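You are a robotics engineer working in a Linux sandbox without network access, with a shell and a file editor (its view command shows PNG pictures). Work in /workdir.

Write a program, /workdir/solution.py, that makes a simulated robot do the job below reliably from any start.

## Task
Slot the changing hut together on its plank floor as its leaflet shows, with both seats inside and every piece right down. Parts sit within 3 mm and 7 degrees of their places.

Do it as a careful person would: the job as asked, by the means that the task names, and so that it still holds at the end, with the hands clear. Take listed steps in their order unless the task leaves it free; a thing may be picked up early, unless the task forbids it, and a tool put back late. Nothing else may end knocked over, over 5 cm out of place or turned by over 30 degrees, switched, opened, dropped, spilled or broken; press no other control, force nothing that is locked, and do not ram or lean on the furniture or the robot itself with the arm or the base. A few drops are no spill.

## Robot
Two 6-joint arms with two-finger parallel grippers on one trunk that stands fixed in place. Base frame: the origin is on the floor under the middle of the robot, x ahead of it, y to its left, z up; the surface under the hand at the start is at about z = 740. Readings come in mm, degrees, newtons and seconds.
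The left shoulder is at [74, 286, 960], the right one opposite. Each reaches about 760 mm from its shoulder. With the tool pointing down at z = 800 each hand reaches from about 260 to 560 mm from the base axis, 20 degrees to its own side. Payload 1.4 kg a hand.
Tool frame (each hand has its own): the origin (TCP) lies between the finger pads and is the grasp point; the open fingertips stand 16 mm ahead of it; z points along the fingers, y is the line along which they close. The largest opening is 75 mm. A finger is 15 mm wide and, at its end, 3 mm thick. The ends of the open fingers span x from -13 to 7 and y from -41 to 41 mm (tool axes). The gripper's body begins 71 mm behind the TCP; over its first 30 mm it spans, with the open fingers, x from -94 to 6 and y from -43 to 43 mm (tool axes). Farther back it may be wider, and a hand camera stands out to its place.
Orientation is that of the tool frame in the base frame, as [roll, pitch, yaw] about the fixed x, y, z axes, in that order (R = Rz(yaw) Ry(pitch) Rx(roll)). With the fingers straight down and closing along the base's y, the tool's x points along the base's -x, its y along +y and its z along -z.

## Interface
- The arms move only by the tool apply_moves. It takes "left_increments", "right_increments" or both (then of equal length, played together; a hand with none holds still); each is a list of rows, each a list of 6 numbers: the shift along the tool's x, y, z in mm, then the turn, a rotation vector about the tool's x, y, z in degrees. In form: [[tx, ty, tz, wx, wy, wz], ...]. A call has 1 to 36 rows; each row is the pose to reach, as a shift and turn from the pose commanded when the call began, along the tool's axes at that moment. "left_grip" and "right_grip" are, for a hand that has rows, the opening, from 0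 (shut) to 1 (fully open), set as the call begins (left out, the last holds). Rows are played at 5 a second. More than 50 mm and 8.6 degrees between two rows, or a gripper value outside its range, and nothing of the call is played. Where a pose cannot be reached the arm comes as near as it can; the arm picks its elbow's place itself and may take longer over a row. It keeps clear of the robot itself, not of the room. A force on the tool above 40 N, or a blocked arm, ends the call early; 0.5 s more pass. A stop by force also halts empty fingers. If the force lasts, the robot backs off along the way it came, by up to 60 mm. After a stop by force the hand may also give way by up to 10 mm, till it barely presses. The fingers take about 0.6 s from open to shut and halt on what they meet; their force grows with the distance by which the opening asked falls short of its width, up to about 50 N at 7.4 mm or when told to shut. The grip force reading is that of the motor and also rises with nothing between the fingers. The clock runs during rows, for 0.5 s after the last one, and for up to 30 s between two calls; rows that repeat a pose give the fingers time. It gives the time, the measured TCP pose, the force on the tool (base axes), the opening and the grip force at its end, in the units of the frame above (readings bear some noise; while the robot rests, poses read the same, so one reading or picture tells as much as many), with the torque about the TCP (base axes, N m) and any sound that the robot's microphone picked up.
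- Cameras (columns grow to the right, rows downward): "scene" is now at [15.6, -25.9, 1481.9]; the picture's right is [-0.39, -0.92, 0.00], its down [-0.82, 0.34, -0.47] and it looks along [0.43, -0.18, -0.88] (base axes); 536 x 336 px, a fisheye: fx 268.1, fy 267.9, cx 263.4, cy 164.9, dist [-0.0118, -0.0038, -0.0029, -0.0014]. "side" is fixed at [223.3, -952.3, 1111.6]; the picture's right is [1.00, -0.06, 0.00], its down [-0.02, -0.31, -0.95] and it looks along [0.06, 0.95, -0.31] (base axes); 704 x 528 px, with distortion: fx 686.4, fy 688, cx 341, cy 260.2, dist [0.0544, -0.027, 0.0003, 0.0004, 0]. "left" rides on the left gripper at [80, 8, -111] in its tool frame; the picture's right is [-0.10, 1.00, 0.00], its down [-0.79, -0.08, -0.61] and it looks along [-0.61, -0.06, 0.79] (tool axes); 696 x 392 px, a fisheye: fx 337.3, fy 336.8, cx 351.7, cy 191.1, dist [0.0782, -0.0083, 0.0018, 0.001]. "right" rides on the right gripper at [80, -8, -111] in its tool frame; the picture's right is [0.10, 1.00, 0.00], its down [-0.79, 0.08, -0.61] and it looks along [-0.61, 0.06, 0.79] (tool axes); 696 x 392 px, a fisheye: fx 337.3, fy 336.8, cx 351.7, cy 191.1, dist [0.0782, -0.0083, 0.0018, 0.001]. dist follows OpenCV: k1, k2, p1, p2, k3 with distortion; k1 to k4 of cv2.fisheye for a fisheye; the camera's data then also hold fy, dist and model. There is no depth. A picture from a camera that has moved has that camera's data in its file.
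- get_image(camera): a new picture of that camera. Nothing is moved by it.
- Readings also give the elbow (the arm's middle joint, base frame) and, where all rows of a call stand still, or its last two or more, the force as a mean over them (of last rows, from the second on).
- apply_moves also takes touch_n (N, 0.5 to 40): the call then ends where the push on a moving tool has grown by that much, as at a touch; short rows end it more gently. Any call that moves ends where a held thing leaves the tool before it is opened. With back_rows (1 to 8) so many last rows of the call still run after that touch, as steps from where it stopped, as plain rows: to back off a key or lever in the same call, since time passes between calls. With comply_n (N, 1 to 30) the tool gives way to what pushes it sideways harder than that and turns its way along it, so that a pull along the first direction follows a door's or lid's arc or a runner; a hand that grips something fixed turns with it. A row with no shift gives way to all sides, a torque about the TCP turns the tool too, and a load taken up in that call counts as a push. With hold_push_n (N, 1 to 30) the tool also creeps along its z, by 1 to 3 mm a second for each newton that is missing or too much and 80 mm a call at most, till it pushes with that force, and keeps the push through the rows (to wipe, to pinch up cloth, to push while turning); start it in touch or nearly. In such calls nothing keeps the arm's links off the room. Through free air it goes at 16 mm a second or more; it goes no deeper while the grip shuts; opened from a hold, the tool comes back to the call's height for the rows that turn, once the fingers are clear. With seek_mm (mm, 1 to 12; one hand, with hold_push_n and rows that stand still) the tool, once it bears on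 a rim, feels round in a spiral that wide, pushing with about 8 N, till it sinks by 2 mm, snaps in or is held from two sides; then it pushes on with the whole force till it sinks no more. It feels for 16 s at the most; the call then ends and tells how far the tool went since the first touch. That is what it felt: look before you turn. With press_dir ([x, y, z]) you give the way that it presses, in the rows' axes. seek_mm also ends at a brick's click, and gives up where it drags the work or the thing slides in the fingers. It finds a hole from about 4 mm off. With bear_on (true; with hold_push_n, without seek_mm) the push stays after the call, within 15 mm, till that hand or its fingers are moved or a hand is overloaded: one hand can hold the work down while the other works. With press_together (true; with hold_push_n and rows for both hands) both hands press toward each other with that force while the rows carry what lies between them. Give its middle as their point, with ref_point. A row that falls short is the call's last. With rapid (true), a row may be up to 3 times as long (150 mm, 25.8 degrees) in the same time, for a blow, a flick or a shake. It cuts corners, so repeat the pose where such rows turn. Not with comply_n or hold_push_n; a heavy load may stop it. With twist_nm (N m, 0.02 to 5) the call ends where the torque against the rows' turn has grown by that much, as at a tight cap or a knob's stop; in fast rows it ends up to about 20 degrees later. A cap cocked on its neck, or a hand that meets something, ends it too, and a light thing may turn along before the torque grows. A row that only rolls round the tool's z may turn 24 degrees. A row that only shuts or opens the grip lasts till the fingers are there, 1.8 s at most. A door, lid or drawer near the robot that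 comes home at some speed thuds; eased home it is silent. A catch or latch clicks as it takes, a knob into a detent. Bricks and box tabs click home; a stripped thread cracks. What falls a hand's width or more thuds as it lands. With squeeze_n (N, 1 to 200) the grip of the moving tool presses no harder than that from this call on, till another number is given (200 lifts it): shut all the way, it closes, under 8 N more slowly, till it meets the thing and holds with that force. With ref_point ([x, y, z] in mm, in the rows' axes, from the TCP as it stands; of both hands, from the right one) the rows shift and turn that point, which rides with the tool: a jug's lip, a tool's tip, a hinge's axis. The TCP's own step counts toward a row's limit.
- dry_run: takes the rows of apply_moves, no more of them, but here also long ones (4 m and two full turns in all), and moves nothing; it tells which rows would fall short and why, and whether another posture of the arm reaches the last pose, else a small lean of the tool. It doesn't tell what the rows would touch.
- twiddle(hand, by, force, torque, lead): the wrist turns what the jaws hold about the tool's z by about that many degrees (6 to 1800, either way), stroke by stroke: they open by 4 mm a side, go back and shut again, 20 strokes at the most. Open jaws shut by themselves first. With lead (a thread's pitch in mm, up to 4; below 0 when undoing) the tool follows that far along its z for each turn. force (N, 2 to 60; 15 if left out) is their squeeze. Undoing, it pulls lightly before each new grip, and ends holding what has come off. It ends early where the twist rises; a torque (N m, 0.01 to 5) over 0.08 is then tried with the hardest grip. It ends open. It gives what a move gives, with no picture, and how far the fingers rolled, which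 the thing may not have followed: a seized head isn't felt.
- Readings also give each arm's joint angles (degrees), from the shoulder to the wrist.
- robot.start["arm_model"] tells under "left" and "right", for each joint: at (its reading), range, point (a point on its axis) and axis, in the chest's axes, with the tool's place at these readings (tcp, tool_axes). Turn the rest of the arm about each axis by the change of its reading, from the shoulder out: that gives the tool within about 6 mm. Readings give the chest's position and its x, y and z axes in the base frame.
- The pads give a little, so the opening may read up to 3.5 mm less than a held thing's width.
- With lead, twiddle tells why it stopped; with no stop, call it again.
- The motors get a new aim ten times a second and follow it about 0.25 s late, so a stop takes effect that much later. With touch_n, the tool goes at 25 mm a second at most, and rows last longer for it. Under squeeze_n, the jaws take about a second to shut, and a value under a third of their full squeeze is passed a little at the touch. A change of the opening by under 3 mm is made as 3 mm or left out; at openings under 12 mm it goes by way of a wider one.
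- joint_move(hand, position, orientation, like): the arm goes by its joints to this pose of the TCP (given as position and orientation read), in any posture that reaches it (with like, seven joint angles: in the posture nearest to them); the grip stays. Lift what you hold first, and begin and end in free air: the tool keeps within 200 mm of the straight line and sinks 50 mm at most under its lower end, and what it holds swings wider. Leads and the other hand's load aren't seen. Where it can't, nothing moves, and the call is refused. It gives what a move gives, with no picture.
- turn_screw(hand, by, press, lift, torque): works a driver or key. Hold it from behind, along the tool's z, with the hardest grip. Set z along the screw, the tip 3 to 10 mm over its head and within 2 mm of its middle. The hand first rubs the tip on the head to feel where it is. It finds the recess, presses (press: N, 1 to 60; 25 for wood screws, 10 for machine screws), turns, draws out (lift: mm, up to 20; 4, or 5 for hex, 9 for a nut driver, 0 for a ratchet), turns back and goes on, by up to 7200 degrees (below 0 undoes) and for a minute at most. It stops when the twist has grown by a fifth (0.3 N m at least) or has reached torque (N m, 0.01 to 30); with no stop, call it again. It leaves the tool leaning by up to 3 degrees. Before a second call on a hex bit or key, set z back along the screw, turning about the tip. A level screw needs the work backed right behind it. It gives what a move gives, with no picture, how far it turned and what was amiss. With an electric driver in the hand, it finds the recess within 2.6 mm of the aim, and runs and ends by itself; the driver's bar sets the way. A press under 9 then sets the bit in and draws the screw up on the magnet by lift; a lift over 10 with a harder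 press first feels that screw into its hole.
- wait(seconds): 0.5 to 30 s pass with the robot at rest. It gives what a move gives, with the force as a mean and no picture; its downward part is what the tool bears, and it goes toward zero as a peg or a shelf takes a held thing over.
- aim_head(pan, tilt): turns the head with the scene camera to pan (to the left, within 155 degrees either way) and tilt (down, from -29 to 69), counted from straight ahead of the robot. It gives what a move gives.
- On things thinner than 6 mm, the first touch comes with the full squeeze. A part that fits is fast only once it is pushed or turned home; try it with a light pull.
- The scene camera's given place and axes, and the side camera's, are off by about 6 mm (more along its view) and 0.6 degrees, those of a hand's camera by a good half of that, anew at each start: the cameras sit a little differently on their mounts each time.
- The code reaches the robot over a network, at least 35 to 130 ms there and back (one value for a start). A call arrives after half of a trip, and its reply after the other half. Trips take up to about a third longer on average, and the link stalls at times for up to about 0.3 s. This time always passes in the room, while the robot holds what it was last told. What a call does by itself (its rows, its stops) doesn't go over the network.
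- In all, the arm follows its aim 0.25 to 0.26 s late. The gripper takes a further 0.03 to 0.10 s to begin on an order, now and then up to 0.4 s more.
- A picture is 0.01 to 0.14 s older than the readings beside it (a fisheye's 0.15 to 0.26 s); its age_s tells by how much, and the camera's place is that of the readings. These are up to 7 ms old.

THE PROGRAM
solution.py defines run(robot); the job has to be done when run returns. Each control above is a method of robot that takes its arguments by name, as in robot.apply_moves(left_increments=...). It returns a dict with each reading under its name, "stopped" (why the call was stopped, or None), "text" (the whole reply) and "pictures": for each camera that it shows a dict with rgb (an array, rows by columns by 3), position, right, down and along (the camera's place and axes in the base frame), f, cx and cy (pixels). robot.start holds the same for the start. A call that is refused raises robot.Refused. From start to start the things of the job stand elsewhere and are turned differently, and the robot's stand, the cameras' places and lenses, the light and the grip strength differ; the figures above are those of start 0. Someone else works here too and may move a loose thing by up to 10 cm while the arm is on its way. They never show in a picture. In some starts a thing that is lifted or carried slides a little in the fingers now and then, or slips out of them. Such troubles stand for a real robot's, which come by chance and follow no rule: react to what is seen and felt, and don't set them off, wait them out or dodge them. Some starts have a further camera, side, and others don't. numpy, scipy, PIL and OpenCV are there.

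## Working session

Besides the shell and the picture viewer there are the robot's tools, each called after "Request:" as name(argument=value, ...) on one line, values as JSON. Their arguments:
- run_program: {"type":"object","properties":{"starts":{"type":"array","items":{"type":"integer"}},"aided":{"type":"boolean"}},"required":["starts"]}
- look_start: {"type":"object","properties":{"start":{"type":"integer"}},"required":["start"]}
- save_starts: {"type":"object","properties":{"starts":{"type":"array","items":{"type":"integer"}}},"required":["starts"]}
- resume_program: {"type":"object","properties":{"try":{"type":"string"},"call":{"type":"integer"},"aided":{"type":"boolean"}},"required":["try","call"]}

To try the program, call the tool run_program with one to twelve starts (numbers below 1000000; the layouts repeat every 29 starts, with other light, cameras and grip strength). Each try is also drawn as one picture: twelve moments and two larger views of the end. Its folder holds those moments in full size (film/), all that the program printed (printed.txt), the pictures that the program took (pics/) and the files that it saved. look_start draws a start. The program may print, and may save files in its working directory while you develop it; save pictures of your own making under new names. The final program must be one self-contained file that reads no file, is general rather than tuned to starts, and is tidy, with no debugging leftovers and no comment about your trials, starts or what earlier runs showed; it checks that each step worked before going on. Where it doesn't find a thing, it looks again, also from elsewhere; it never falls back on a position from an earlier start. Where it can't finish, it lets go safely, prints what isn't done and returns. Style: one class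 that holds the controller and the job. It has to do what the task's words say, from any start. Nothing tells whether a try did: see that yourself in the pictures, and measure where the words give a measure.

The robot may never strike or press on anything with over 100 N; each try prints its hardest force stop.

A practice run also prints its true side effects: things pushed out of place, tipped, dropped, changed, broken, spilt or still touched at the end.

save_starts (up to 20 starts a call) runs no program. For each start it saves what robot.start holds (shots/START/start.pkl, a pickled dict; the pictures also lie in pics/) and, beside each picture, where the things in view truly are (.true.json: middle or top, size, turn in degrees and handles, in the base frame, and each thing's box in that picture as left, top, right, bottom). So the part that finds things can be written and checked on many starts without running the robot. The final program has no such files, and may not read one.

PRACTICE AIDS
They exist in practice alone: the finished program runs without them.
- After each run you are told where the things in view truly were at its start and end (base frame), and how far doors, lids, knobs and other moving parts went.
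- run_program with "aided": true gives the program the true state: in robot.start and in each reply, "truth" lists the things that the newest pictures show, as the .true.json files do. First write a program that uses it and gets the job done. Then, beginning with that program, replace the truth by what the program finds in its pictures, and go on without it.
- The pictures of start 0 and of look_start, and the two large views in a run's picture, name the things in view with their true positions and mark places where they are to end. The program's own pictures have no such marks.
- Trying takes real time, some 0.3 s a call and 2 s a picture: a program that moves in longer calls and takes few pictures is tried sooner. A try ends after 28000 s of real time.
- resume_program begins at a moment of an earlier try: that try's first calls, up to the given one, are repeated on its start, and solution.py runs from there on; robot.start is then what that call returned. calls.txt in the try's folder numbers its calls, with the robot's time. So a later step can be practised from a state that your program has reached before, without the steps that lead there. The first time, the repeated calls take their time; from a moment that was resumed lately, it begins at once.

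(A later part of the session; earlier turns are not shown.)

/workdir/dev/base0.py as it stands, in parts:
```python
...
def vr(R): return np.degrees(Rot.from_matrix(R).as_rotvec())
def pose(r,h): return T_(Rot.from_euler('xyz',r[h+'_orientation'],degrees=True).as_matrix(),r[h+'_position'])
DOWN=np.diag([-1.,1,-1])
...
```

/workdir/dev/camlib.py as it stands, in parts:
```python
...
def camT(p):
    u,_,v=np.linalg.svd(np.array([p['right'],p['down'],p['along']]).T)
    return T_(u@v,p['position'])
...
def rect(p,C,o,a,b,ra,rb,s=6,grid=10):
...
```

View /tmp/m.png

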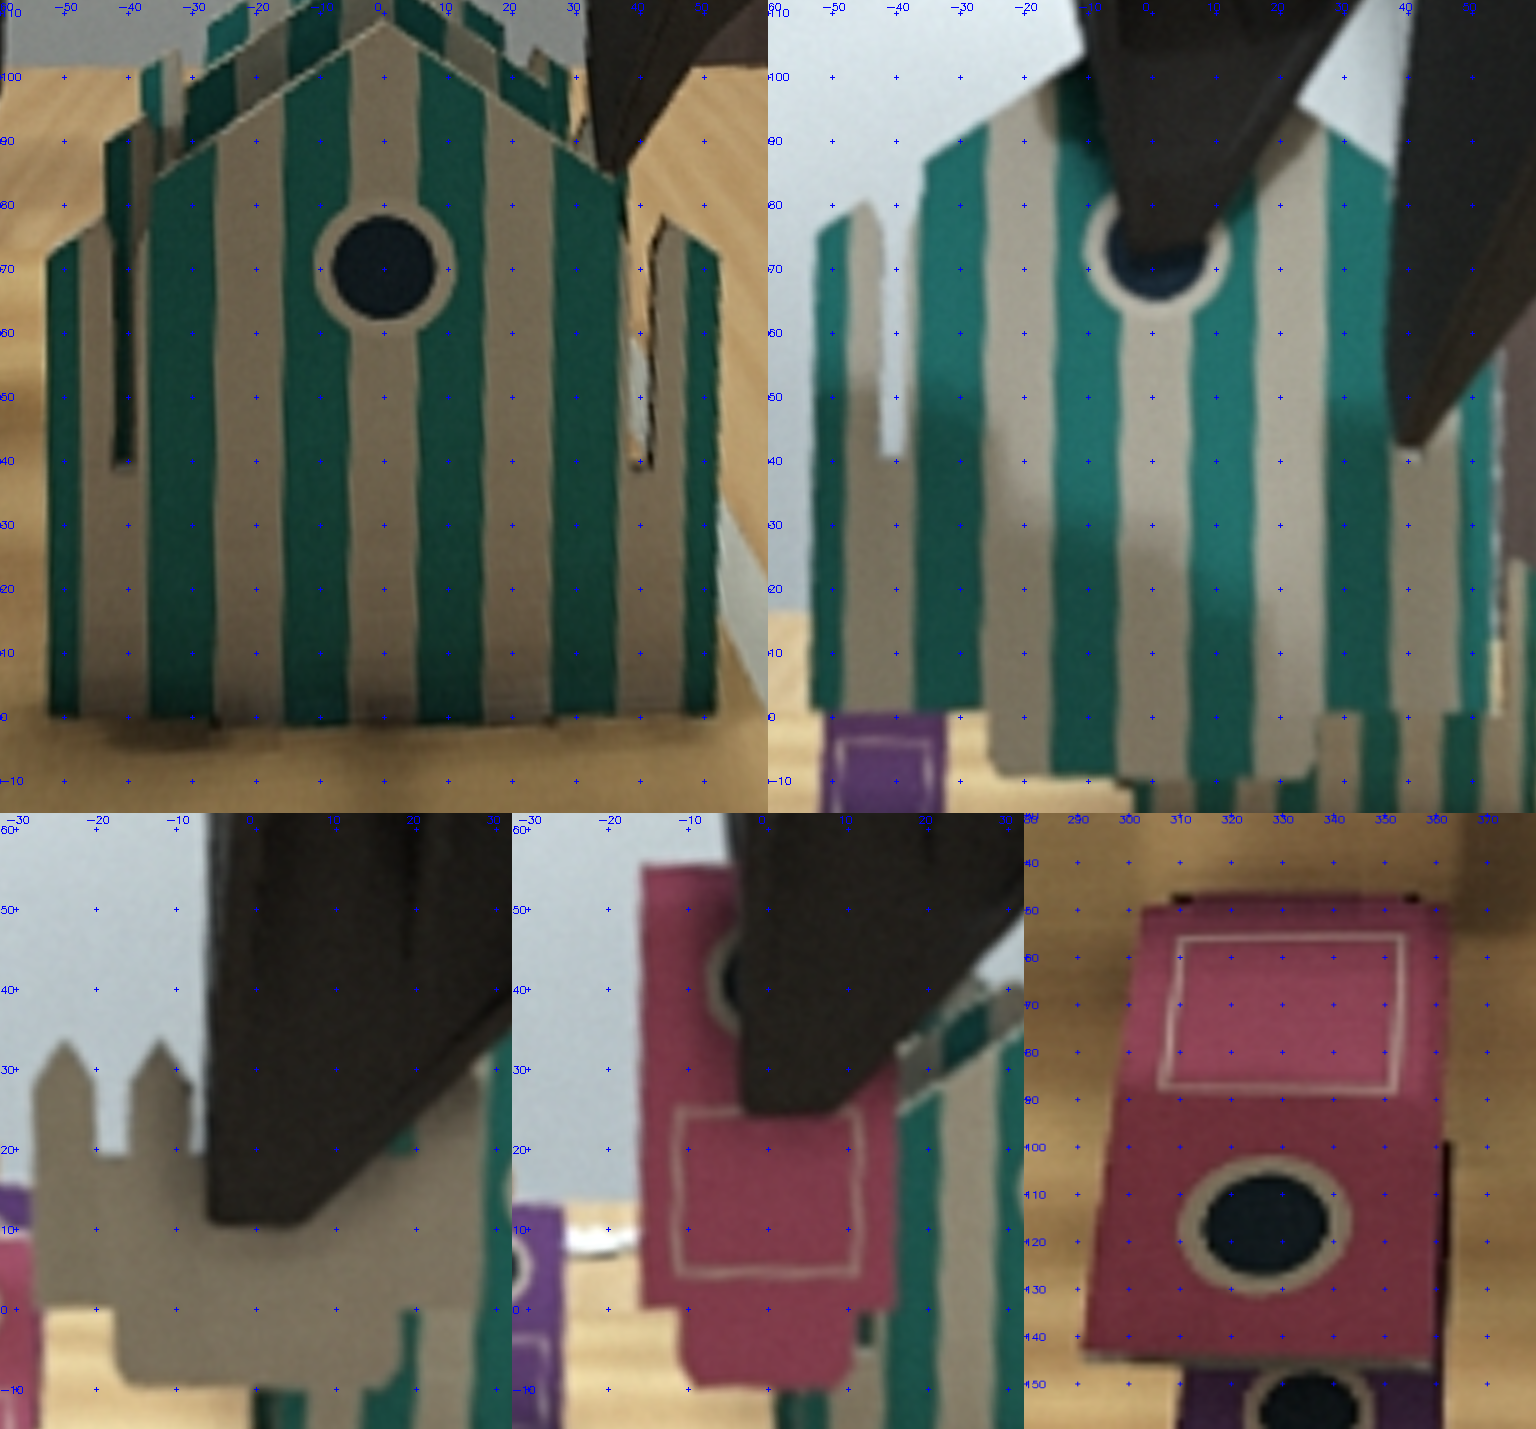

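```bash
cd /workdir && cat > /tmp/t.py <<'EOF'
exec(open('/workdir/dev/camlib.py').read())
L=pickle.load(open('/workdir/runs/008_start25/log.pkl','rb'))
def g(p):
    p=dict(p);p['rgb']=(np.clip((p['rgb']/255.)**.5*1.25,0,1)*255).astype('u1');return p
ims=[]
for i,a,off in((12,[-1,0,0],[0,-10,0]),(24,[0,1,0],[0,0,0]),(14,[-1,0,0],[0,0,0]),(20,[0,1,0],[0,0,0])):
    T=pose(L[i]['last'],'left');p=g(L[i]['pic']);R=T[:3,:3]
    ims.append(rect(p,camT(p),T[:3,3]+R@off,R@a,R@[0,0,-1],(-110,110),(-30,210),3.4,20))
cv2.imwrite('/tmp/m.png',np.vstack([np.hstack(ims[:2]),np.hstack(ims[2:])]))
EOF
python3 /tmp/t.py
```

```text
(no output)
```

View /tmp/m.png

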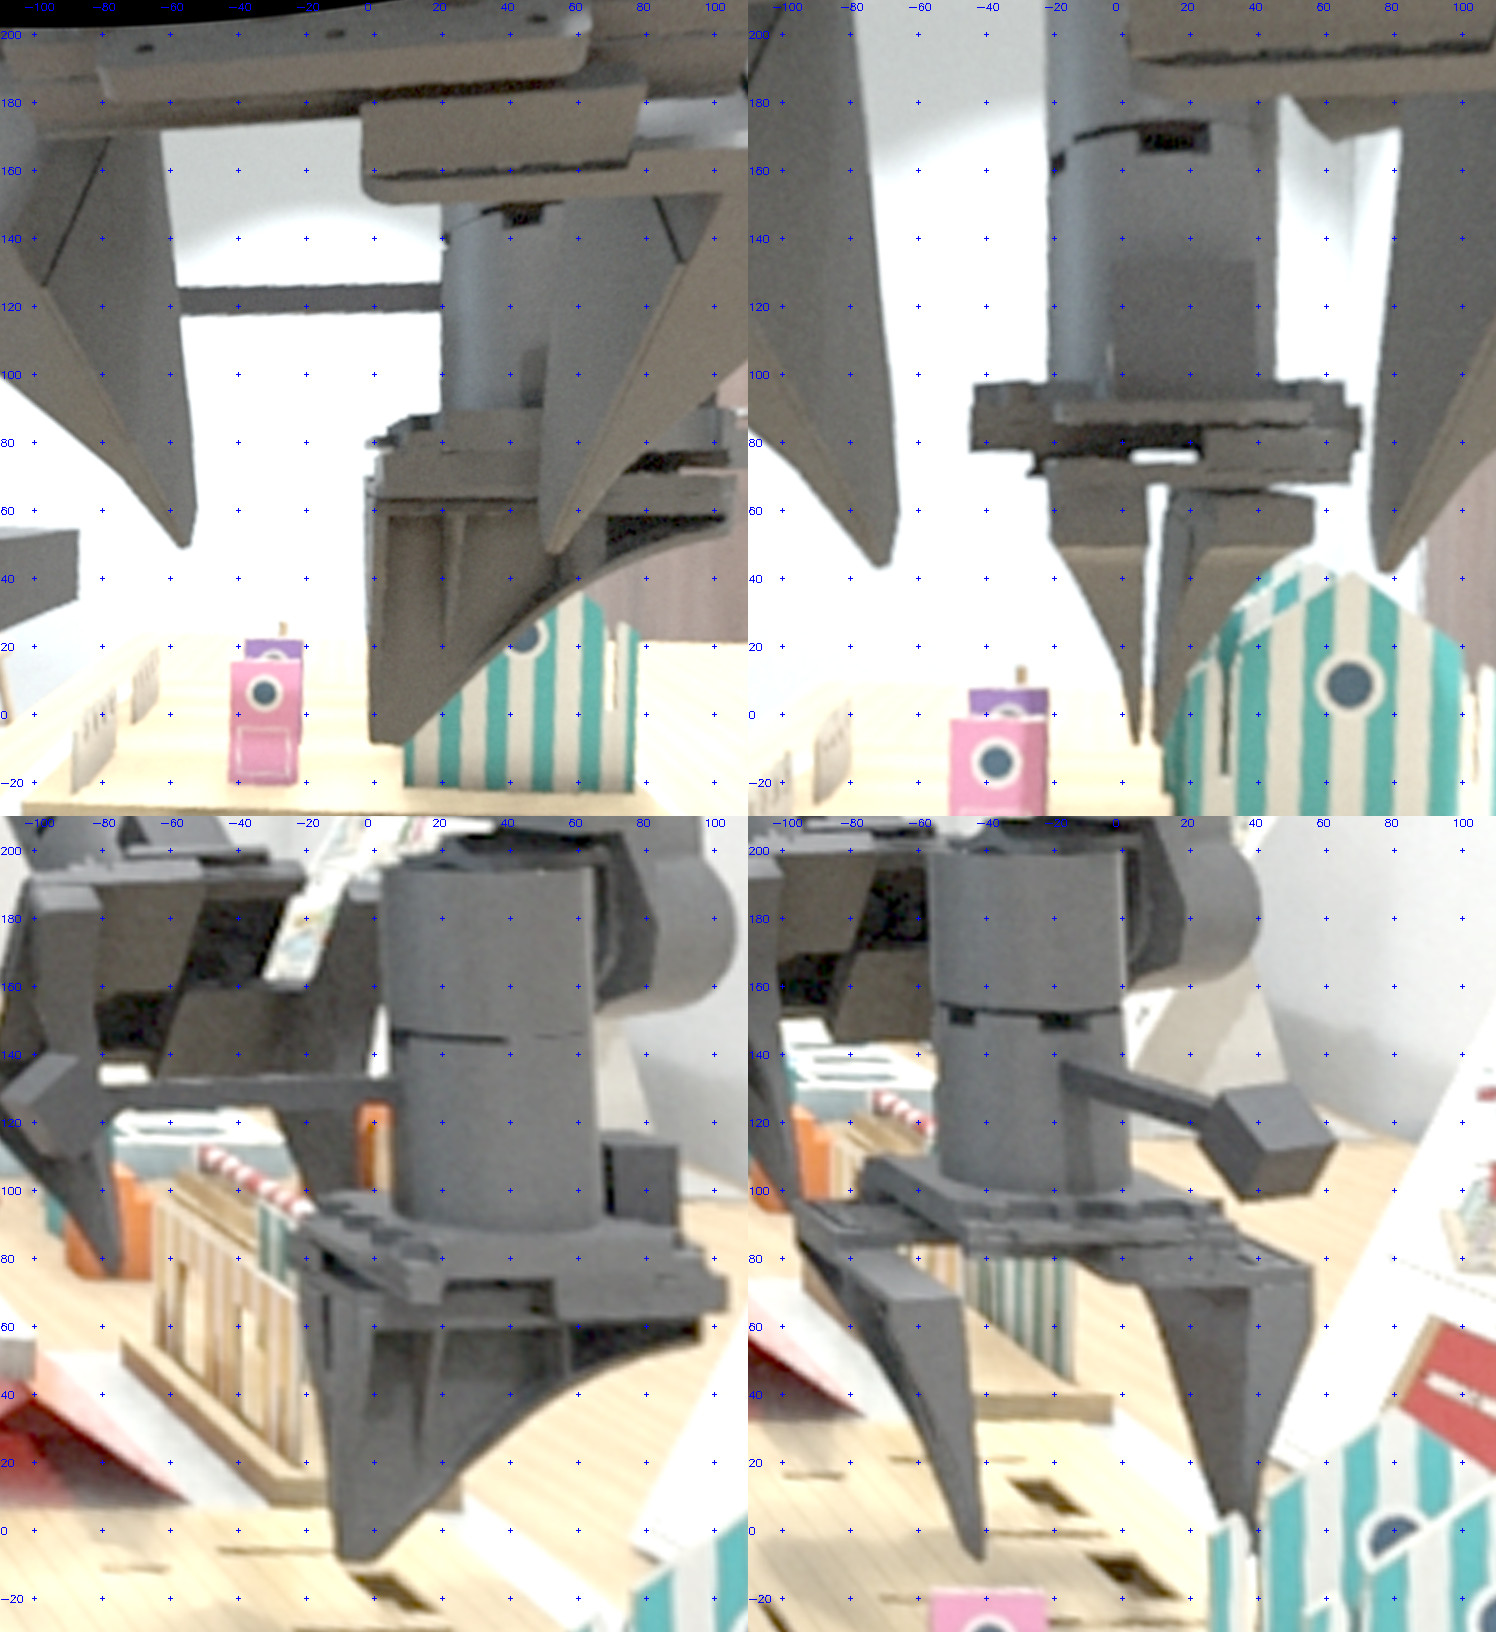

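```bash
mkdir -p /workdir/dev/src && cd /workdir && cat > dev/src/00_head.py <<'EOF'
"""Slots the changing hut together on its plank floor.

The program carries a drawing of the kit. It renders that drawing for a camera
and fits the edges to the picture, which gives the true place of the hand and of
each piece. Lengths are in mm and angles in degrees. Poses are 4 x 4 matrices in
the floor's frame (origin in the middle of its top, x to its back, z up) unless
they are called readings, which are in the robot's base frame.
"""
import itertools
from types import SimpleNamespace as Record

import cv2
import numpy as np
from scipy.spatial.transform import Rotation

inv = np.linalg.inv
norm = np.linalg.norm


# ------------------------------------------------------------------- poses

def frame(at=(0, 0, 0), turn=(0, 0, 0)):
    """The pose with this origin and this rotation vector."""
    pose = np.eye(4)
    pose[:3, :3] = cv2.Rodrigues(np.radians(np.asarray(turn, float)))[0]
    pose[:3, 3] = at
    return pose


def six(pose):
    """A pose as its origin and rotation vector."""
    return np.r_[pose[:3, 3], Rotation.from_matrix(pose[:3, :3]).as_rotvec(degrees=True)]


def nudged(pose, step):
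    """The pose after a shift and turn along its own axes."""
    return pose @ frame(step[:3], step[3:])


def raised(pose, height):
    return frame((0, 0, height)) @ pose


def apply(pose, points):
    return np.asarray(points) @ pose[:3, :3].T + pose[:3, 3]


def flat(x, y, z, yaw=0):
    return frame((x, y, z), (0, 0, yaw))


def heading(pose):
    return np.degrees(np.arctan2(pose[1, 0], pose[0, 0]))


def hand_pose(at, yaw=0, pitch=0, roll=0):
    """A tool pointing down, then rolled, pitched forward and yawed."""
    return frame(at, (0, 0, yaw)) @ frame(turn=(0, -pitch, 0)) @ frame(turn=(roll, 0, 0)) @ frame(turn=(0, 180, 0))


def project(lens, points):
    """Pixels of points that are given in a fisheye camera's frame."""
    radius = np.hypot(points[..., 0], points[..., 1]) + 1e-9
    angle = np.arctan2(radius, points[..., 2])
    scale = angle * np.polyval(lens.poly, np.minimum(angle, 1.4) ** 2) / radius
    return points[..., :2] * scale[..., None] * lens.focal + lens.centre


def unproject(lens, pixels):
    """Rays with z = 1 through pixels of a fisheye camera."""
    plane = (np.asarray(pixels, float) - lens.centre) / lens.focal
    radius = norm(plane, axis=-1) + 1e-9
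    angles = np.linspace(0, 1.4, 3000)
    angle = np.interp(radius, angles * np.polyval(lens.poly, angles ** 2), angles)
    return np.concatenate([plane * (np.tan(angle) / radius)[..., None], np.ones_like(radius)[..., None]], -1)

EOF
cat > dev/src/05_kit.py <<'EOF'

# ------------------------------------------------------------------ shapes

WOOD, PLANK, SEAM, TABLE = (210, 170, 110), (215, 180, 115), (165, 130, 80), (205, 160, 105)
GREY, CREAM, WHITE, BLACK = (190, 193, 188), (220, 208, 182), (228, 222, 215), (42, 42, 42)
TEAL, YELLOW, NAVY, GREEN = (45, 145, 128), (245, 180, 30), (28, 38, 50), (45, 110, 40)
PINK, PURPLE, RED, ORANGE = (215, 95, 135), (130, 70, 170), (195, 38, 32), (240, 115, 40)
SLOT_WALL, SLOT_BED = (60, 42, 22), (70, 52, 30)


def face(corners, colour, outward):
    """A convex face. With no colour it is an opening in what was drawn before."""
    corners = np.array(corners, float)
    normal = np.cross(corners, np.roll(corners, -1, 0)).sum(0)
    if norm(normal) < 1e-6:
        return []
    if normal @ outward < 0:
        corners, normal = corners[::-1], -normal
    return [(corners, normal / norm(normal), colour)]


def tube(ring, other, colour, sign=1):
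    """The faces between two convex rings; with sign -1 they are seen from inside."""
    ring, other = np.array(ring, float), np.array(other, float)
    middle = (ring.mean(0) + other.mean(0)) / 2
    quads = [np.array([ring[i - 1], ring[i], other[i], other[i - 1]]) for i in range(len(ring))]
    return [f for quad in quads for f in face(quad, colour, sign * (quad.mean(0) - middle))]


def solid(ring, other, colour):
    along = np.mean(other, 0) - np.mean(ring, 0)
    return tube(ring, other, colour) + face(ring, colour, -along) + face(other, colour, along)


def oblong(x0, x1, y0, y1, z):
    return [(x0, y0, z), (x1, y0, z), (x1, y1, z), (x0, y1, z)]


def box(x0, x1, y0, y1, z0, z1, colour):
    return solid(oblong(x0, x1, y0, y1, z0), oblong(x0, x1, y0, y1, z1), colour)


def circle(x, y, z, radius, count=16):
    return [(x + radius * np.cos(a), y + radius * np.sin(a), z) for a in np.arange(count) * 2 * np.pi / count]


def pit(mouth, throat, depth):
    """A blind hole whose mouth narrows to its throat."""
    bed = np.array(throat) * (1, 1, 0) + (0, 0, mouth[0][2] - depth)
    return (face(mouth, None, (0, 0, 1)) + tube(mouth, throat, WOOD, -1) + tube(throat, bed, SLOT_WALL, -1)
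            + face(bed, SLOT_BED, (0, 0, 1)))


def slot(x, y, z, size_x, size_y, lead=1.2, depth=11):
    a, b = size_x / 2, size_y / 2
    return pit(oblong(x - a - lead, x + a + lead, y - b - lead, y + b + lead, z),
               oblong(x - a, x + a, y - b, y + b, z - 2), depth)


def round_hole(x, y, z, radius, depth):
    return pit(circle(x, y, z, radius + 1.2), circle(x, y, z - 2, radius), depth)


def plate(bottom, top, colours, rim, stripe=1000):
    """A 3 mm plate in the x-z plane, from the right halves of its lower and upper outline."""
    bottom, top = (np.array([(-x, z) for x, z in half[::-1]] + half, float) for half in (bottom, top))
    cuts = [x for x in (np.arange(-9, 9) + .5) * stripe if abs(x) < top[-1, 0]]
    cuts = np.unique(np.round(np.r_[bottom[:, 0], top[:, 0], cuts], 3))
    faces = []
    for a, b in zip(cuts, cuts[1:]):
        corners = [(x, np.interp(x + inward, *line.T)) for x, inward, line in
                   ((a, 1e-4, bottom), (b, -1e-4, bottom), (b, -1e-4, top), (a, 1e-4, top))]
        colour = colours[round((a + b) / 2 / stripe) % len(colours)]
        for side in (-1, 1):
            faces += face([(x, 1.5 * side, z) for x, z in corners], colour, (0, side, 0))
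    outline = np.vstack([bottom, top[::-1]])
    for (x0, z0), (x1, z1) in zip(outline, np.roll(outline, -1, 0)):
        faces += face([(x0, -1.5, z0), (x1, -1.5, z1), (x1, 1.5, z1), (x0, 1.5, z0)], rim, (z1 - z0, 0, x0 - x1))
    return faces


def painted(corners, colour, layer):
    """A patch of paint on both sides of a plate; corners are (x, z, ...)."""
    return [f for side in (-1, 1)
            for f in face([(c[0], side * (1.5 + .02 * layer), c[1]) for c in corners], colour, (0, side, 0))]


def porthole(z, radius, ring):
    return painted(circle(0, z, 0, ring), CREAM, 1) + painted(circle(0, z, 0, radius), NAVY, 2)


def tab(half, width):
    return [(half - 2, -10), (half, -7), (half, 0), (width, 0)]


def gable_faces():
    top = [(0, 108), (36, 83.1), (38.2, 72), (38.2, 38), (41.8, 38), (41.8, 72), (44, 77.5), (52, 72)]
    return plate(tab(25, 52), top, (CREAM, TEAL), CREAM, 10.4) + porthole(70, 8.2, 11)


def wall_faces(colours, doorway):
    bottom = [(1.8, 38), (1.8, 5), (4, 0)] + doorway + [(66, 0), (68.2, 5), (68.2, 38), (71.8, 38), (71.8, 5),
                                                        (74, 0), (83, 0)]
    return plate(bottom, [(83, 76)], colours, CREAM, 11)


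def door_faces(colour):
    return (plate(tab(11, 16), [(16, 56)], (colour,), CREAM) + porthole(42, 6, 8)
            + painted(oblong(-12, 12, 4, 25.5, 0), CREAM, 1) + painted(oblong(-11.2, 11.2, 4.8, 24.7, 0), colour, 2))


def fence_faces():
    top = [(x + dx, z) for x in (0, 12, 24) for dx, z in ((-4, 19), (-4, 28), (0, 34), (4, 28), (4, 19))]
    return plate(tab(18, 28), top[2:-1], (CREAM,), CREAM)


def seat_faces():
    return box(-18, 18, -7.5, 7.5, 0, 26, WOOD) + box(-23, 23, -10, 10, 26, 29, ORANGE)


def roof_faces():
    faces = box(-75, 75, -7, 7, 45, 61, WHITE) + round_hole(0, 0, 61, 3.3, 14)
    for side in (-1, 1):
        section = [(0, 42.5), (side * 61.3, 0), (side * 63, 2.5), (0, 46.1)]
        faces += solid([(-88, y, z) for y, z in section], [(88, y, z) for y, z in section], RED)
        end = [(0, 42.5), (-26, 24.5), (26, 24.5)]
        faces += solid([(side * 73, y, z) for y, z in end], [(side * 76, y, z) for y, z in end], RED)
    return faces


def flag_faces():
    pennant = [(3, 44), (30, 53), (3, 62)]
    return (solid(circle(0, 0, 0, 3, 10), circle(0, 0, 62, 3, 10), WOOD)
            + solid([(x, -.5, z) for x, z in pennant], [(x, .5, z) for x, z in pennant], GREEN))


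def board_faces():
    """The work board with the plank floor and the two racks."""
    faces = box(-180, 140, -360, 360, -22, -16, GREY) + box(-95, 95, -110, 110, -16, 0, PLANK)
    faces += box(-150, 120, 145, 335, -16, -2, WOOD) + box(55, 128, -338, -152, -16, -2, WOOD)
    for x in range(-84, 85, 12):
        faces += face(oblong(x - .3, x + .3, -110, 110, .02), SEAM, (0, 0, 1))
    for x, y, z in [(30, y, 0) for y in (-70, 0, 70)] + [(60, y, -2) for y in (170, 220, 270)]:
        faces += slot(x, y, z, 50.6, 3.6)
    for x, y, z in (-31, 53, 0), (-31, -53, 0), (-55, 170, -2), (-55, 220, -2):
        faces += slot(x, y, z, 22.6, 3.6)
    for x, y, z in (-83, 72, 0), (-83, -72, 0), (-135, 180, -2), (-135, 270, -2):
        faces += slot(x, y, z, 3.6, 36.6)
    for x, y in (50, 35), (50, -35):
        faces += slot(x, y, 0, 16, 37)
    for x in 68, 115:
        faces += slot(x, -245, -2, 3.6, 167)
    return faces + round_hole(-55, 290, -2, 3.3, 13)


def finger_faces(side):
    """One finger in the tool's frame, with its pad at y = 0."""
    sections = [(16, -6, 0, 3), (-14, -36, 0, 11), (-30, -56, .5, 18), (-46, -94, 1, 27), (-61, -94, 1, 27)]
    rings = [oblong(back, 6, side * inner, side * outer, z) for z, back, inner, outer in sections]
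    return [f for a, b in zip(rings, rings[1:]) for f in solid(a, b, BLACK)]


def palm_faces():
    """The gripper's body, the wrist and the hand camera in the tool's frame."""
    return (box(-94, 6, -52, 52, -90, -61, BLACK) + box(-74, -14, -30, 30, -205, -90, BLACK)
            + box(-14, 76, -10, 10, -128, -120, BLACK) + box(74, 104, -22, 22, -138, -104, BLACK))


def shape(faces):
    """Faces packed for drawing."""
    rims = [(c[:, None] + (np.roll(c, -1, 0) - c)[:, None] * np.arange(4)[:, None] / 4).reshape(-1, 3)
            for c, _, _ in faces]
    return Record(rims=np.vstack(rims), starts=np.cumsum([0] + [len(r) for r in rims]),
                  normals=np.array([n for _, n, _ in faces]), opening=[c is None for _, _, c in faces],
                  colours=np.array([c or BLACK for _, _, c in faces], float))

EOF
cat > dev/src/20_vision.py <<'EOF'
    # ------------------------------------------------------------ pictures

    def lens_of(self, camera, picture):
        """A camera's optics, with four rays for each pixel."""
        if camera not in self.lenses:
            height, width = picture["rgb"].shape[:2]
            lens = Record(poly=np.r_[np.asarray(picture["dist"])[3::-1], 1], size=(width, height),
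                          focal=np.array([picture["f"], picture["fy"]]), centre=np.array([picture["cx"], picture["cy"]]))
            row, column = np.mgrid[:2 * height, :2 * width]
            pixels = np.stack([column / 2 - .25 + (row % 2 - .5) / 4, row / 2 - .25 - (column % 2 - .5) / 4], -1)
            rays = unproject(lens, pixels).astype("f4")
            lens.ray_x, lens.ray_y = rays[..., 0].copy(), rays[..., 1].copy()
            self.lenses[camera] = lens
        return self.lenses[camera]

    @staticmethod
    def tones(rgb, blur):
        """Brightness and two colour contrasts on a log scale, which light and shade shift but don't stretch."""
        logs = np.log(cv2.GaussianBlur(rgb.astype("f4"), (0, 0), blur) + 25)
        return logs @ np.array([[.33, 1, .5], [.33, -1, .5], [.33, 0, -1]], "f4")

    @staticmethod
    def slopes(tones):
        return np.stack([cv2.Sobel(tones, -1, 1, 0) / 8, cv2.Sobel(tones, -1, 0, 1) / 8], -1)

    def view_of(self, camera, picture):
        reading = np.eye(4)
        axes = np.array([picture["right"], picture["down"], picture["along"]]).T
        reading[:3, :3], reading[:3, 3] = Rotation.from_matrix(axes).as_matrix(), picture["position"]
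        return Record(camera=camera, lens=self.lens_of(camera, picture), rgb=picture["rgb"], reading=reading,
                      tones=self.tones(picture["rgb"], .6), pose=None)

    @staticmethod
    def render(lens, camera_pose, things):
        """Draws (shape, pose) pairs. Gives the picture and, for each ray, 1 / depth and the thing it meets."""
        nearness = np.zeros(lens.ray_x.shape, "f4")
        label = np.zeros(lens.ray_x.shape, "i2")
        colours, owners = [TABLE], [-1]
        to_camera = inv(camera_pose)
        for index, (mesh, pose) in enumerate(things):
            seen = to_camera @ pose
            rims, normals = apply(seen, mesh.rims), mesh.normals @ seen[:3, :3].T
            offsets = (normals * rims[mesh.starts[:-1]]).sum(1)
            pixels = 2 * project(lens, rims)
            low, high = (f.reduceat(pixels, mesh.starts[:-1]) for f in (np.minimum, np.maximum))
            margin = 3 + (high - low).max(1, keepdims=True) ** 2 / 8000
            low, high = (np.clip(v, 0, 2 * np.array(lens.size)).astype(int) for v in (low - margin, high + margin))
            ahead = np.maximum.reduceat(rims[:, 2], mesh.starts[:-1]) > 5
            upness = mesh.normals @ pose[2, :3]
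            shaded = mesh.colours * np.interp(upness, (-1, 0, 1), (.4, .55, 1))[:, None]
            for i in np.flatnonzero((offsets < -1e-3) & ahead & (high > low).all(1)):
                window = np.s_[low[i, 1]:high[i, 1], low[i, 0]:high[i, 0]]
                x, y = lens.ray_x[window], lens.ray_y[window]
                corners = rims[mesh.starts[i]:mesh.starts[i + 1]:4].tolist()
                a, b, c = (normals[i] / offsets[i]).tolist()
                near = a * x + b * y + c
                hit = near > (0 if mesh.opening[i] else nearness[window])
                for (px, py, pz), (qx, qy, qz) in zip(corners, corners[1:] + corners[:1]):
                    hit &= (py * qz - pz * qy) * x + (pz * qx - px * qz) * y <= py * qx - px * qy
                np.copyto(nearness[window], 0 if mesh.opening[i] else near, where=hit)
                np.copyto(label[window], len(colours), where=hit)
                colours.append(shaded[i])
                owners.append(index)
        image = cv2.resize(np.array(colours).astype("u1")[label], lens.size, interpolation=cv2.INTER_AREA)
        return image, nearness, np.array(owners, "i1")[label]

    @staticmethod
    def profiles(tones, pixels, normals, reach):
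        """The change of the tones across edges, from -reach to reach pixels."""
        steps = np.arange(-reach - .5, reach + 1)[None, :, None] * normals[:, None] + pixels[:, None]
        along = normals[:, None, ::-1] * (1, -1)
        lines = sum(cv2.remap(tones, (steps + shift * along).astype("f4"), None, cv2.INTER_LINEAR,
                              borderMode=cv2.BORDER_REPLICATE) for shift in (-1, 0, 1))
        return np.diff(lines, axis=1) / 3

    def edges(self, view, bodies):
        """Points on the drawn edges of the bodies that have a weight, each with the profile it should show."""
        image, nearness, owner = self.render(view.lens, view.pose, [(b.shape, b.pose) for b in bodies])
        tones = self.tones(image, 1.0)
        slopes = self.slopes(tones)
        xx, xy, yy = (cv2.GaussianBlur((slopes[..., i] * slopes[..., j]).sum(2), (0, 0), 1.0)
                      for i, j in ((0, 0), (0, 1), (1, 1)))
        strength = np.sqrt((slopes ** 2).sum((2, 3)))
        straight = np.hypot(xx - yy, 2 * xy) > .6 * (xx + yy)
        height, width = strength.shape
        cells = (strength * straight)[:height // 4 * 4, :width // 4 * 4].reshape(height // 4, 4, -1, 4)
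        cells = cells.swapaxes(1, 2).reshape(height // 4, -1, 16)
        row, column = np.nonzero(cells.max(2) > .02)
        best = cells[row, column].argmax(1)
        row, column = 4 * row + best // 4, 4 * column + best % 4
        keep = (row > 4) & (row < height - 5) & (column > 4) & (column < width - 5)
        row, column = row[keep], column[keep]
        angle = np.arctan2(2 * xy[row, column], (xx - yy)[row, column]) / 2
        normals = np.stack([np.cos(angle), np.sin(angle)], 1)
        dx, dy = np.rint(normals).astype(int).T
        keep = strength[row, column] >= np.maximum(strength[row + dy, column + dx], strength[row - dy, column - dx])
        rows, columns = (np.stack([2 * v[:, None] + offset.ravel() for v, offset in
                                   zip((row, column), np.mgrid[-2:4, -2:4])]))
        near, owners = nearness[rows, columns], owner[rows, columns]
        body = owners[np.arange(len(row)), near.argmax(1)]
        weights = np.array([b.weight for b in bodies] + [0])
        masks = np.array([b.masks for b in bodies] + [False])
        masked = cv2.dilate(masks[owner[::2, ::2]].astype("u1"), np.ones((11, 11)))[row, column]
        keep &= (weights[body] > 0) & ((masked == 0) | masks[body])
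        own = (owners == body[:, None]) & (near > .97 * near.max(1, keepdims=True))
        depth = own.sum(1) / ((near * own).sum(1) + 1e-9)
        pixels, normals, body = np.stack([column, row], 1)[keep].astype(float), normals[keep], body[keep]
        found = Record(body=body, pixels=pixels, normals=normals, weight=weights[body], image=image,
                       points=apply(view.pose, unproject(view.lens, pixels) * depth[keep, None]), expected=None)
        if len(body):
            found.expected = self.profiles(tones, pixels, normals, 3)
            found.slope = np.einsum("nij,nj->ni", slopes[row, column][keep], normals)
        return found

    def matches(self, view, found, reach):
        """How well each edge's profile fits the picture at each shift across the edge."""
        seen = self.profiles(view.tones, found.pixels, found.normals, reach + 3)
        windows = np.lib.stride_tricks.sliding_window_view(seen, 7, axis=1)
        expected = found.expected * np.hanning(11)[2:-2, None]
        size = norm(expected, axis=(1, 2))[:, None]
        overlap = np.einsum("nsck,nkc->ns", windows, expected) / size
        return overlap / np.sqrt((windows ** 2).sum((2, 3)) + (.35 * size) ** 2 + .02 ** 2), overlap

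    @staticmethod
    def motion(view, found, bodies, unknowns):
        """How the edge points move in the picture with each unknown, in pixels for each of its sigmas."""
        to_camera = inv(view.pose)
        seen = apply(to_camera, found.points)
        flow = np.stack([project(view.lens, seen + step) - project(view.lens, seen - step)
                         for step in np.eye(3) / 2], -1) @ to_camera[:3, :3]
        columns = []
        for unknown in unknowns:
            moves = [any(b is m for m in unknown.moves) for b in bodies]
            sign = np.array(moves, float)[found.body] - any(view is m for m in unknown.moves)
            arm = found.points - unknown.pose[:3, 3]
            axes = unknown.pose[:3, :3].T
            shifts = np.concatenate([np.tile(axes, (len(arm), 1, 1)), np.radians(np.cross(axes, arm[:, None]))], 1)
            columns.append(sign[:, None, None] * (flow @ shifts.swapaxes(1, 2)) @ unknown.spread)
        return np.concatenate(columns, 2)

    def search(self, view, found, motion, state):
        """Tries a grid of larger steps along the least certain directions and gives the best fitting ones."""
        chosen = np.random.default_rng(0).permutation(len(motion))[:350]
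        motion, weight = motion[chosen], found.weight[chosen]
        _, gains, directions = np.linalg.svd(motion.reshape(-1, motion.shape[2]) / np.sqrt(len(motion)), False)
        gains, directions = gains[:4], directions[:4]
        cell = 2.
        while np.prod(2 * np.floor(3 * gains / cell) + 1) > 9000:
            cell *= 1.1
        counts = np.floor(3 * gains / cell).astype(int)
        grid = np.stack(np.meshgrid(*[np.arange(-n, n + 1) * cell / (g + 1e-9) for n, g in zip(counts, gains)],
                                    indexing="ij"), -1).reshape(-1, len(gains))
        steps = grid[norm(grid, axis=1) <= 3.3] @ directions
        slopes = self.slopes(self.tones(view.rgb, .9))
        slopes /= np.sqrt((slopes ** 2).sum((2, 3), keepdims=True) + .03 ** 2)
        field = cv2.GaussianBlur(slopes.reshape(*slopes.shape[:2], 6), (0, 0), cell / 3)
        wanted = (found.slope[chosen, :, None] * found.normals[chosen, None]).reshape(-1, 6)
        wanted *= (weight / np.sqrt((wanted ** 2).sum(1) + .03 ** 2))[:, None]
        pixels = np.rint(found.pixels[chosen] + np.einsum("nij,hj->hni", motion, steps, optimize=True)).astype(int)
        pixels = np.clip(pixels, 0, np.array(view.lens.size) - 1)
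        scores = np.einsum("hnc,nc->h", field[pixels[..., 1], pixels[..., 0]], wanted.astype("f4")) / weight.sum()
        scores *= 1 - .02 * ((steps + state) ** 2).sum(1)
        return steps[scores.argmax()]

    def fit(self, views, unknowns, wide=False, passes=(6, 3)):
        """Moves cameras and bodies, within the unknowns' spreads, till the drawing lies on the pictures.

        views are (view, bodies) pairs. Each body is left with the share of its edges that were found (score),
        each unknown with what it has moved (step) and the spread that remains (left).
        """
        ends = np.cumsum([u.spread.shape[1] for u in unknowns])
        state = np.zeros(ends[-1])
        information = np.eye(len(state))

        def advance(change):
            state[:] += change
            for unknown, part in zip(unknowns, np.split(change, ends[:-1])):
                shift = nudged(unknown.pose, unknown.spread @ part) @ inv(unknown.pose)
                for thing in [unknown] + unknown.moves:
                    thing.pose = shift @ thing.pose

        for view, bodies in views * wide:
            found = self.edges(view, bodies)
            if len(found.body) > 5:
                advance(self.search(view, found, self.motion(view, found, bodies, unknowns), state))
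        for reach in passes:
            sets = [(view, bodies, self.edges(view, bodies)) for view, bodies in views]
            for view, bodies, found in sets:
                view.drawing = found.image
                for body in bodies:
                    body.score, body.count = 0, 0
            sets = [s for s in sets if len(s[2].body)]
            if not sets:
                break
            rates = np.vstack([np.einsum("ni,nij->nj", f.normals, self.motion(v, f, b, unknowns)) for v, b, f in sets])
            fits, overlaps = (np.vstack(m) for m in zip(*[self.matches(v, f, reach + 1) for v, _, f in sets]))
            weight = np.concatenate([f.weight for _, _, f in sets])
            before, peak, after = overlaps[:, :-2], overlaps[:, 1:-1], overlaps[:, 2:]
            quality = np.where((peak >= before) & (peak > after), np.clip(fits[:, 1:-1], 0, 1) ** 3, 0)
            places = np.arange(-reach, reach + 1) + np.clip(
                (after - before) / (2 * np.maximum(2 * peak - before - after, 1e-6)), -.5, .5)
            change = np.zeros(len(state))
            for width in np.geomspace(reach * .7, .8, 12):
                misses = places - (rates @ change)[:, None]
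                belief = quality * np.exp(-.5 * (misses / width) ** 2)
                trust = weight * belief.sum(1) / (belief.sum(1) + .08) * belief.max(1) ** .3
                target = (belief * places).sum(1) / (belief.sum(1) + 1e-9)
                information = rates.T @ (rates * trust[:, None]) / max(width, 1) ** 2 + np.eye(len(state))
                change = np.linalg.solve(information, rates.T @ (trust * target) / max(width, 1) ** 2 - state)
            advance(change)
            good = ((np.abs(places - (rates @ change)[:, None]) < 1.2) & (quality > .1)).any(1)
            names = np.concatenate([np.array([id(b) for b in bodies])[f.body] for _, bodies, f in sets])
            for body in (b for _, bodies, _ in sets for b in bodies):
                body.count = int((names == id(body)).sum())
                body.score = good[names == id(body)].sum() / max(body.count, 1)
            self.last_fit = Record(sets=sets, good=good, miss=target - rates @ change, trust=trust)
        covariance = inv(information)
        for unknown, part in zip(unknowns, np.split(np.arange(len(state)), ends[:-1])):
            unknown.step = unknown.spread @ state[part]
            unknown.left = unknown.spread @ np.linalg.cholesky(covariance[np.ix_(part, part)])

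    @staticmethod
    def unknown(pose, spread, *moves):
        """A shift and turn along the axes of pose, of these cameras and bodies, with its sigmas."""
        spread = np.asarray(spread, float)
        return Record(pose=pose, spread=np.diag(spread) if spread.ndim == 1 else spread, moves=list(moves))

EOF
cat > dev/vis.py <<'EOF'
import pickle,time,sys
src=lambda n:open('/workdir/dev/src/'+n).read()
exec(src('00_head.py')+src('05_kit.py')+'class V:\n'+src('20_vision.py'))
np.set_printoptions(precision=2,suppress=True,linewidth=170)
v=V(); v.lenses={}
def body(faces,pose,w=1,masks=False,name=''): return Record(shape=shape(faces),pose=pose,weight=w,masks=masks,name=name)
def kit():
    B=[body(board_faces(),np.eye(4),name='board')]
    for y in(170,220,270): B.append(body(gable_faces(),flat(60,y,-2),.5,name='gable%d'%y))
    B.append(body(door_faces(PINK),flat(-55,170,-2),.5,name='pink'));B.append(body(door_faces(PURPLE),flat(-55,220,-2),.5,name='purple'))
    for y in(180,270): B.append(body(fence_faces(),flat(-135,y,-2,90),.5,name='fence%d'%y))
    B.append(body(wall_faces((CREAM,TEAL),[]),flat(115,-245,-13,90),.5,name='plain'))
    B.append(body(wall_faces((WHITE,YELLOW),[(19,0),(19,60),(51,60),(51,0)]),flat(68,-245,-13,90),.5,name='doorway'))
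    B.append(body(roof_faces(),flat(-38,-245,-16,90),.5,name='roof'))
    B.append(body(flag_faces(),flat(-55,290,-14,90),0,name='flag'))
    return B
def hand(tool,gap,w=0):
    return [body(finger_faces(s),tool@frame((0,s*gap/2,0)),w,True,'finger') for s in(-1,1)]+[body(palm_faces(),tool,0,True,'palm')]
def rpose(r,h):
    T=np.eye(4);T[:3,:3]=Rotation.from_euler('xyz',r[h+'_orientation'],degrees=True).as_matrix();T[:3,3]=r[h+'_position'];return T
def overlay(view,s=2,k=0,side=False):
    im=cv2.resize(view.rgb[...,::-1],None,fx=s,fy=s,interpolation=cv2.INTER_CUBIC).copy()
    lf=v.last_fit; o=0
    for vw,bs,f in lf.sets:
        n=len(f.body)
        if vw is view:
            for p,g in zip(f.pixels,lf.good[o:o+n]): cv2.circle(im,tuple(int(x) for x in (p+.5)*s),1,(0,255,0) if g else (0,0,255),-1)
        o+=n
    if side: im=np.hstack([im,cv2.resize(view.drawing[...,::-1],None,fx=s,fy=s,interpolation=cv2.INTER_CUBIC)])
    return im[::-1,::-1] if view.camera!='scene' else im
def locate(e,F,B,sig=(8,8,8,2.5,2.5,1.5)):
    h=e['cam']; view=v.view_of(h,e['pic']); view.pose=inv(frame(F))@view.reading
    tool=inv(frame(F))@rpose(e['last'],h); H=hand(tool,e['last'][h+'_finger_gap'])
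    u=v.unknown(tool,sig,view,*H)
    v.fit([(view,B+H)],[u],True,(8,4,3)); return view,u,H
EOF
cat > /tmp/t.py <<'EOF'
exec(open('/workdir/dev/vis.py').read())
M=pickle.load(open('/workdir/runs/004_start15/log.pkl','rb'))
B=kit(); ims=[]
for i,e in enumerate(M):
    if e['kind']=='pic' and e['cam']!='scene':
        t=time.time(); view,u,H=locate(e,(360,20,762),B)
        print(i,e['cam'],u.step,norm(u.left,axis=1),'%.2f %d %.1fs'%(B[0].score,B[0].count,time.time()-t),'rms %.2f'%np.sqrt(np.mean(v.last_fit.miss[v.last_fit.good]**2)))
        if i in(6,26,34,52): ims.append(overlay(view,1.2,side=True))
cv2.imwrite('/tmp/m.png',np.vstack(ims))
EOF
python3 /tmp/t.py
```

```text
6 right [-6.26  1.99 -0.8  -0.21  0.34  1.25] [0.07 0.14 0.11 0.05 0.06 0.02] 0.29 1887 0.8s rms 0.68
10 right [ 0.78  5.88 -0.48  1.02 -0.38  2.75] [0.08 0.04 0.07 0.03 0.04 0.03] 0.93 1949 0.5s rms 0.41
14 right [ 0.61  6.71  0.19  0.58 -0.16  2.43] [0.2  0.1  0.15 0.05 0.1  0.04] 0.90 240 0.4s rms 0.31
18 right [ 1.83  4.11 -0.88  0.59 -0.38  2.53] [0.16 0.07 0.15 0.05 0.1  0.05] 0.86 63 0.4s rms 0.33
22 right [ 2.88  4.98 -0.12  0.5  -0.04  2.46] [0.08 0.09 0.09 0.04 0.08 0.03] 0.93 387 0.5s rms 0.38
26 right [ 0.97  2.48 -5.57 -0.41 -1.4   2.9 ] [0.15 0.15 0.16 0.06 0.07 0.02] 0.95 842 0.5s rms 0.35
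30 right [  2.98   6.1  -10.32   1.56  -1.64   3.58] [0.16 0.23 0.27 0.13 0.1  0.03] 0.68 490 0.5s rms 0.63
34 right [-1.82  0.54  0.17 -0.26 -2.05  3.22] [0.16 0.11 0.13 0.03 0.07 0.02] 0.97 1392 0.5s rms 0.44
38 right [10.64  2.19 -4.66  0.13 -2.62 -0.06] [0.25 0.16 0.2  0.06 0.07 0.05] 0.42 507 0.5s rms 0.63
42 right [ 1.39  2.75 -0.41  0.13 -1.19  2.91] [0.12 0.14 0.21 0.04 0.06 0.03] 0.64 701 0.6s rms 0.46
46 right [-0.05  5.33 -1.97  1.26 -0.3   2.51] [0.16 0.13 0.22 0.04 0.04 0.04] 0.96 923 0.5s rms 0.33
52 left [-2.39 -1.43  2.09  0.15 -4.27 -0.42] [0.2  0.08 0.14 0.03 0.07 0.02] 0.94 1465 0.6s rms 0.45
56 left [-3.54  0.21  3.83  0.23 -4.28 -0.55] [0.09 0.07 0.08 0.03 0.06 0.03] 0.98 1186 0.6s rms 0.44
60 left [-1.28 -2.92 -2.44  0.71 -3.45 -0.75] [0.18 0.12 0.17 0.03 0.07 0.02] 0.97 787 0.6s rms 0.45
64 left [-3.02  1.11 -7.34 -0.62 -3.72 -0.27] [0.21 0.11 0.19 0.04 0.06 0.04] 0.99 591 0.5s rms 0.38
68 left [-0.64  0.21 -2.85 -3.44  0.65  1.25] [0.17 0.17 0.15 0.05 0.04 0.03] 0.85 429 0.5s rms 0.42
72 left [ 0.98  0.65 -3.46 -3.32  1.17  1.59] [0.17 0.15 0.27 0.04 0.04 0.04] 0.91 306 0.5s rms 0.36
76 left [-2.92 -0.99  0.09  0.6  -4.04 -0.7 ] [0.4  0.16 0.2  0.04 0.1  0.03] 0.99 952 0.5s rms 0.45
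```

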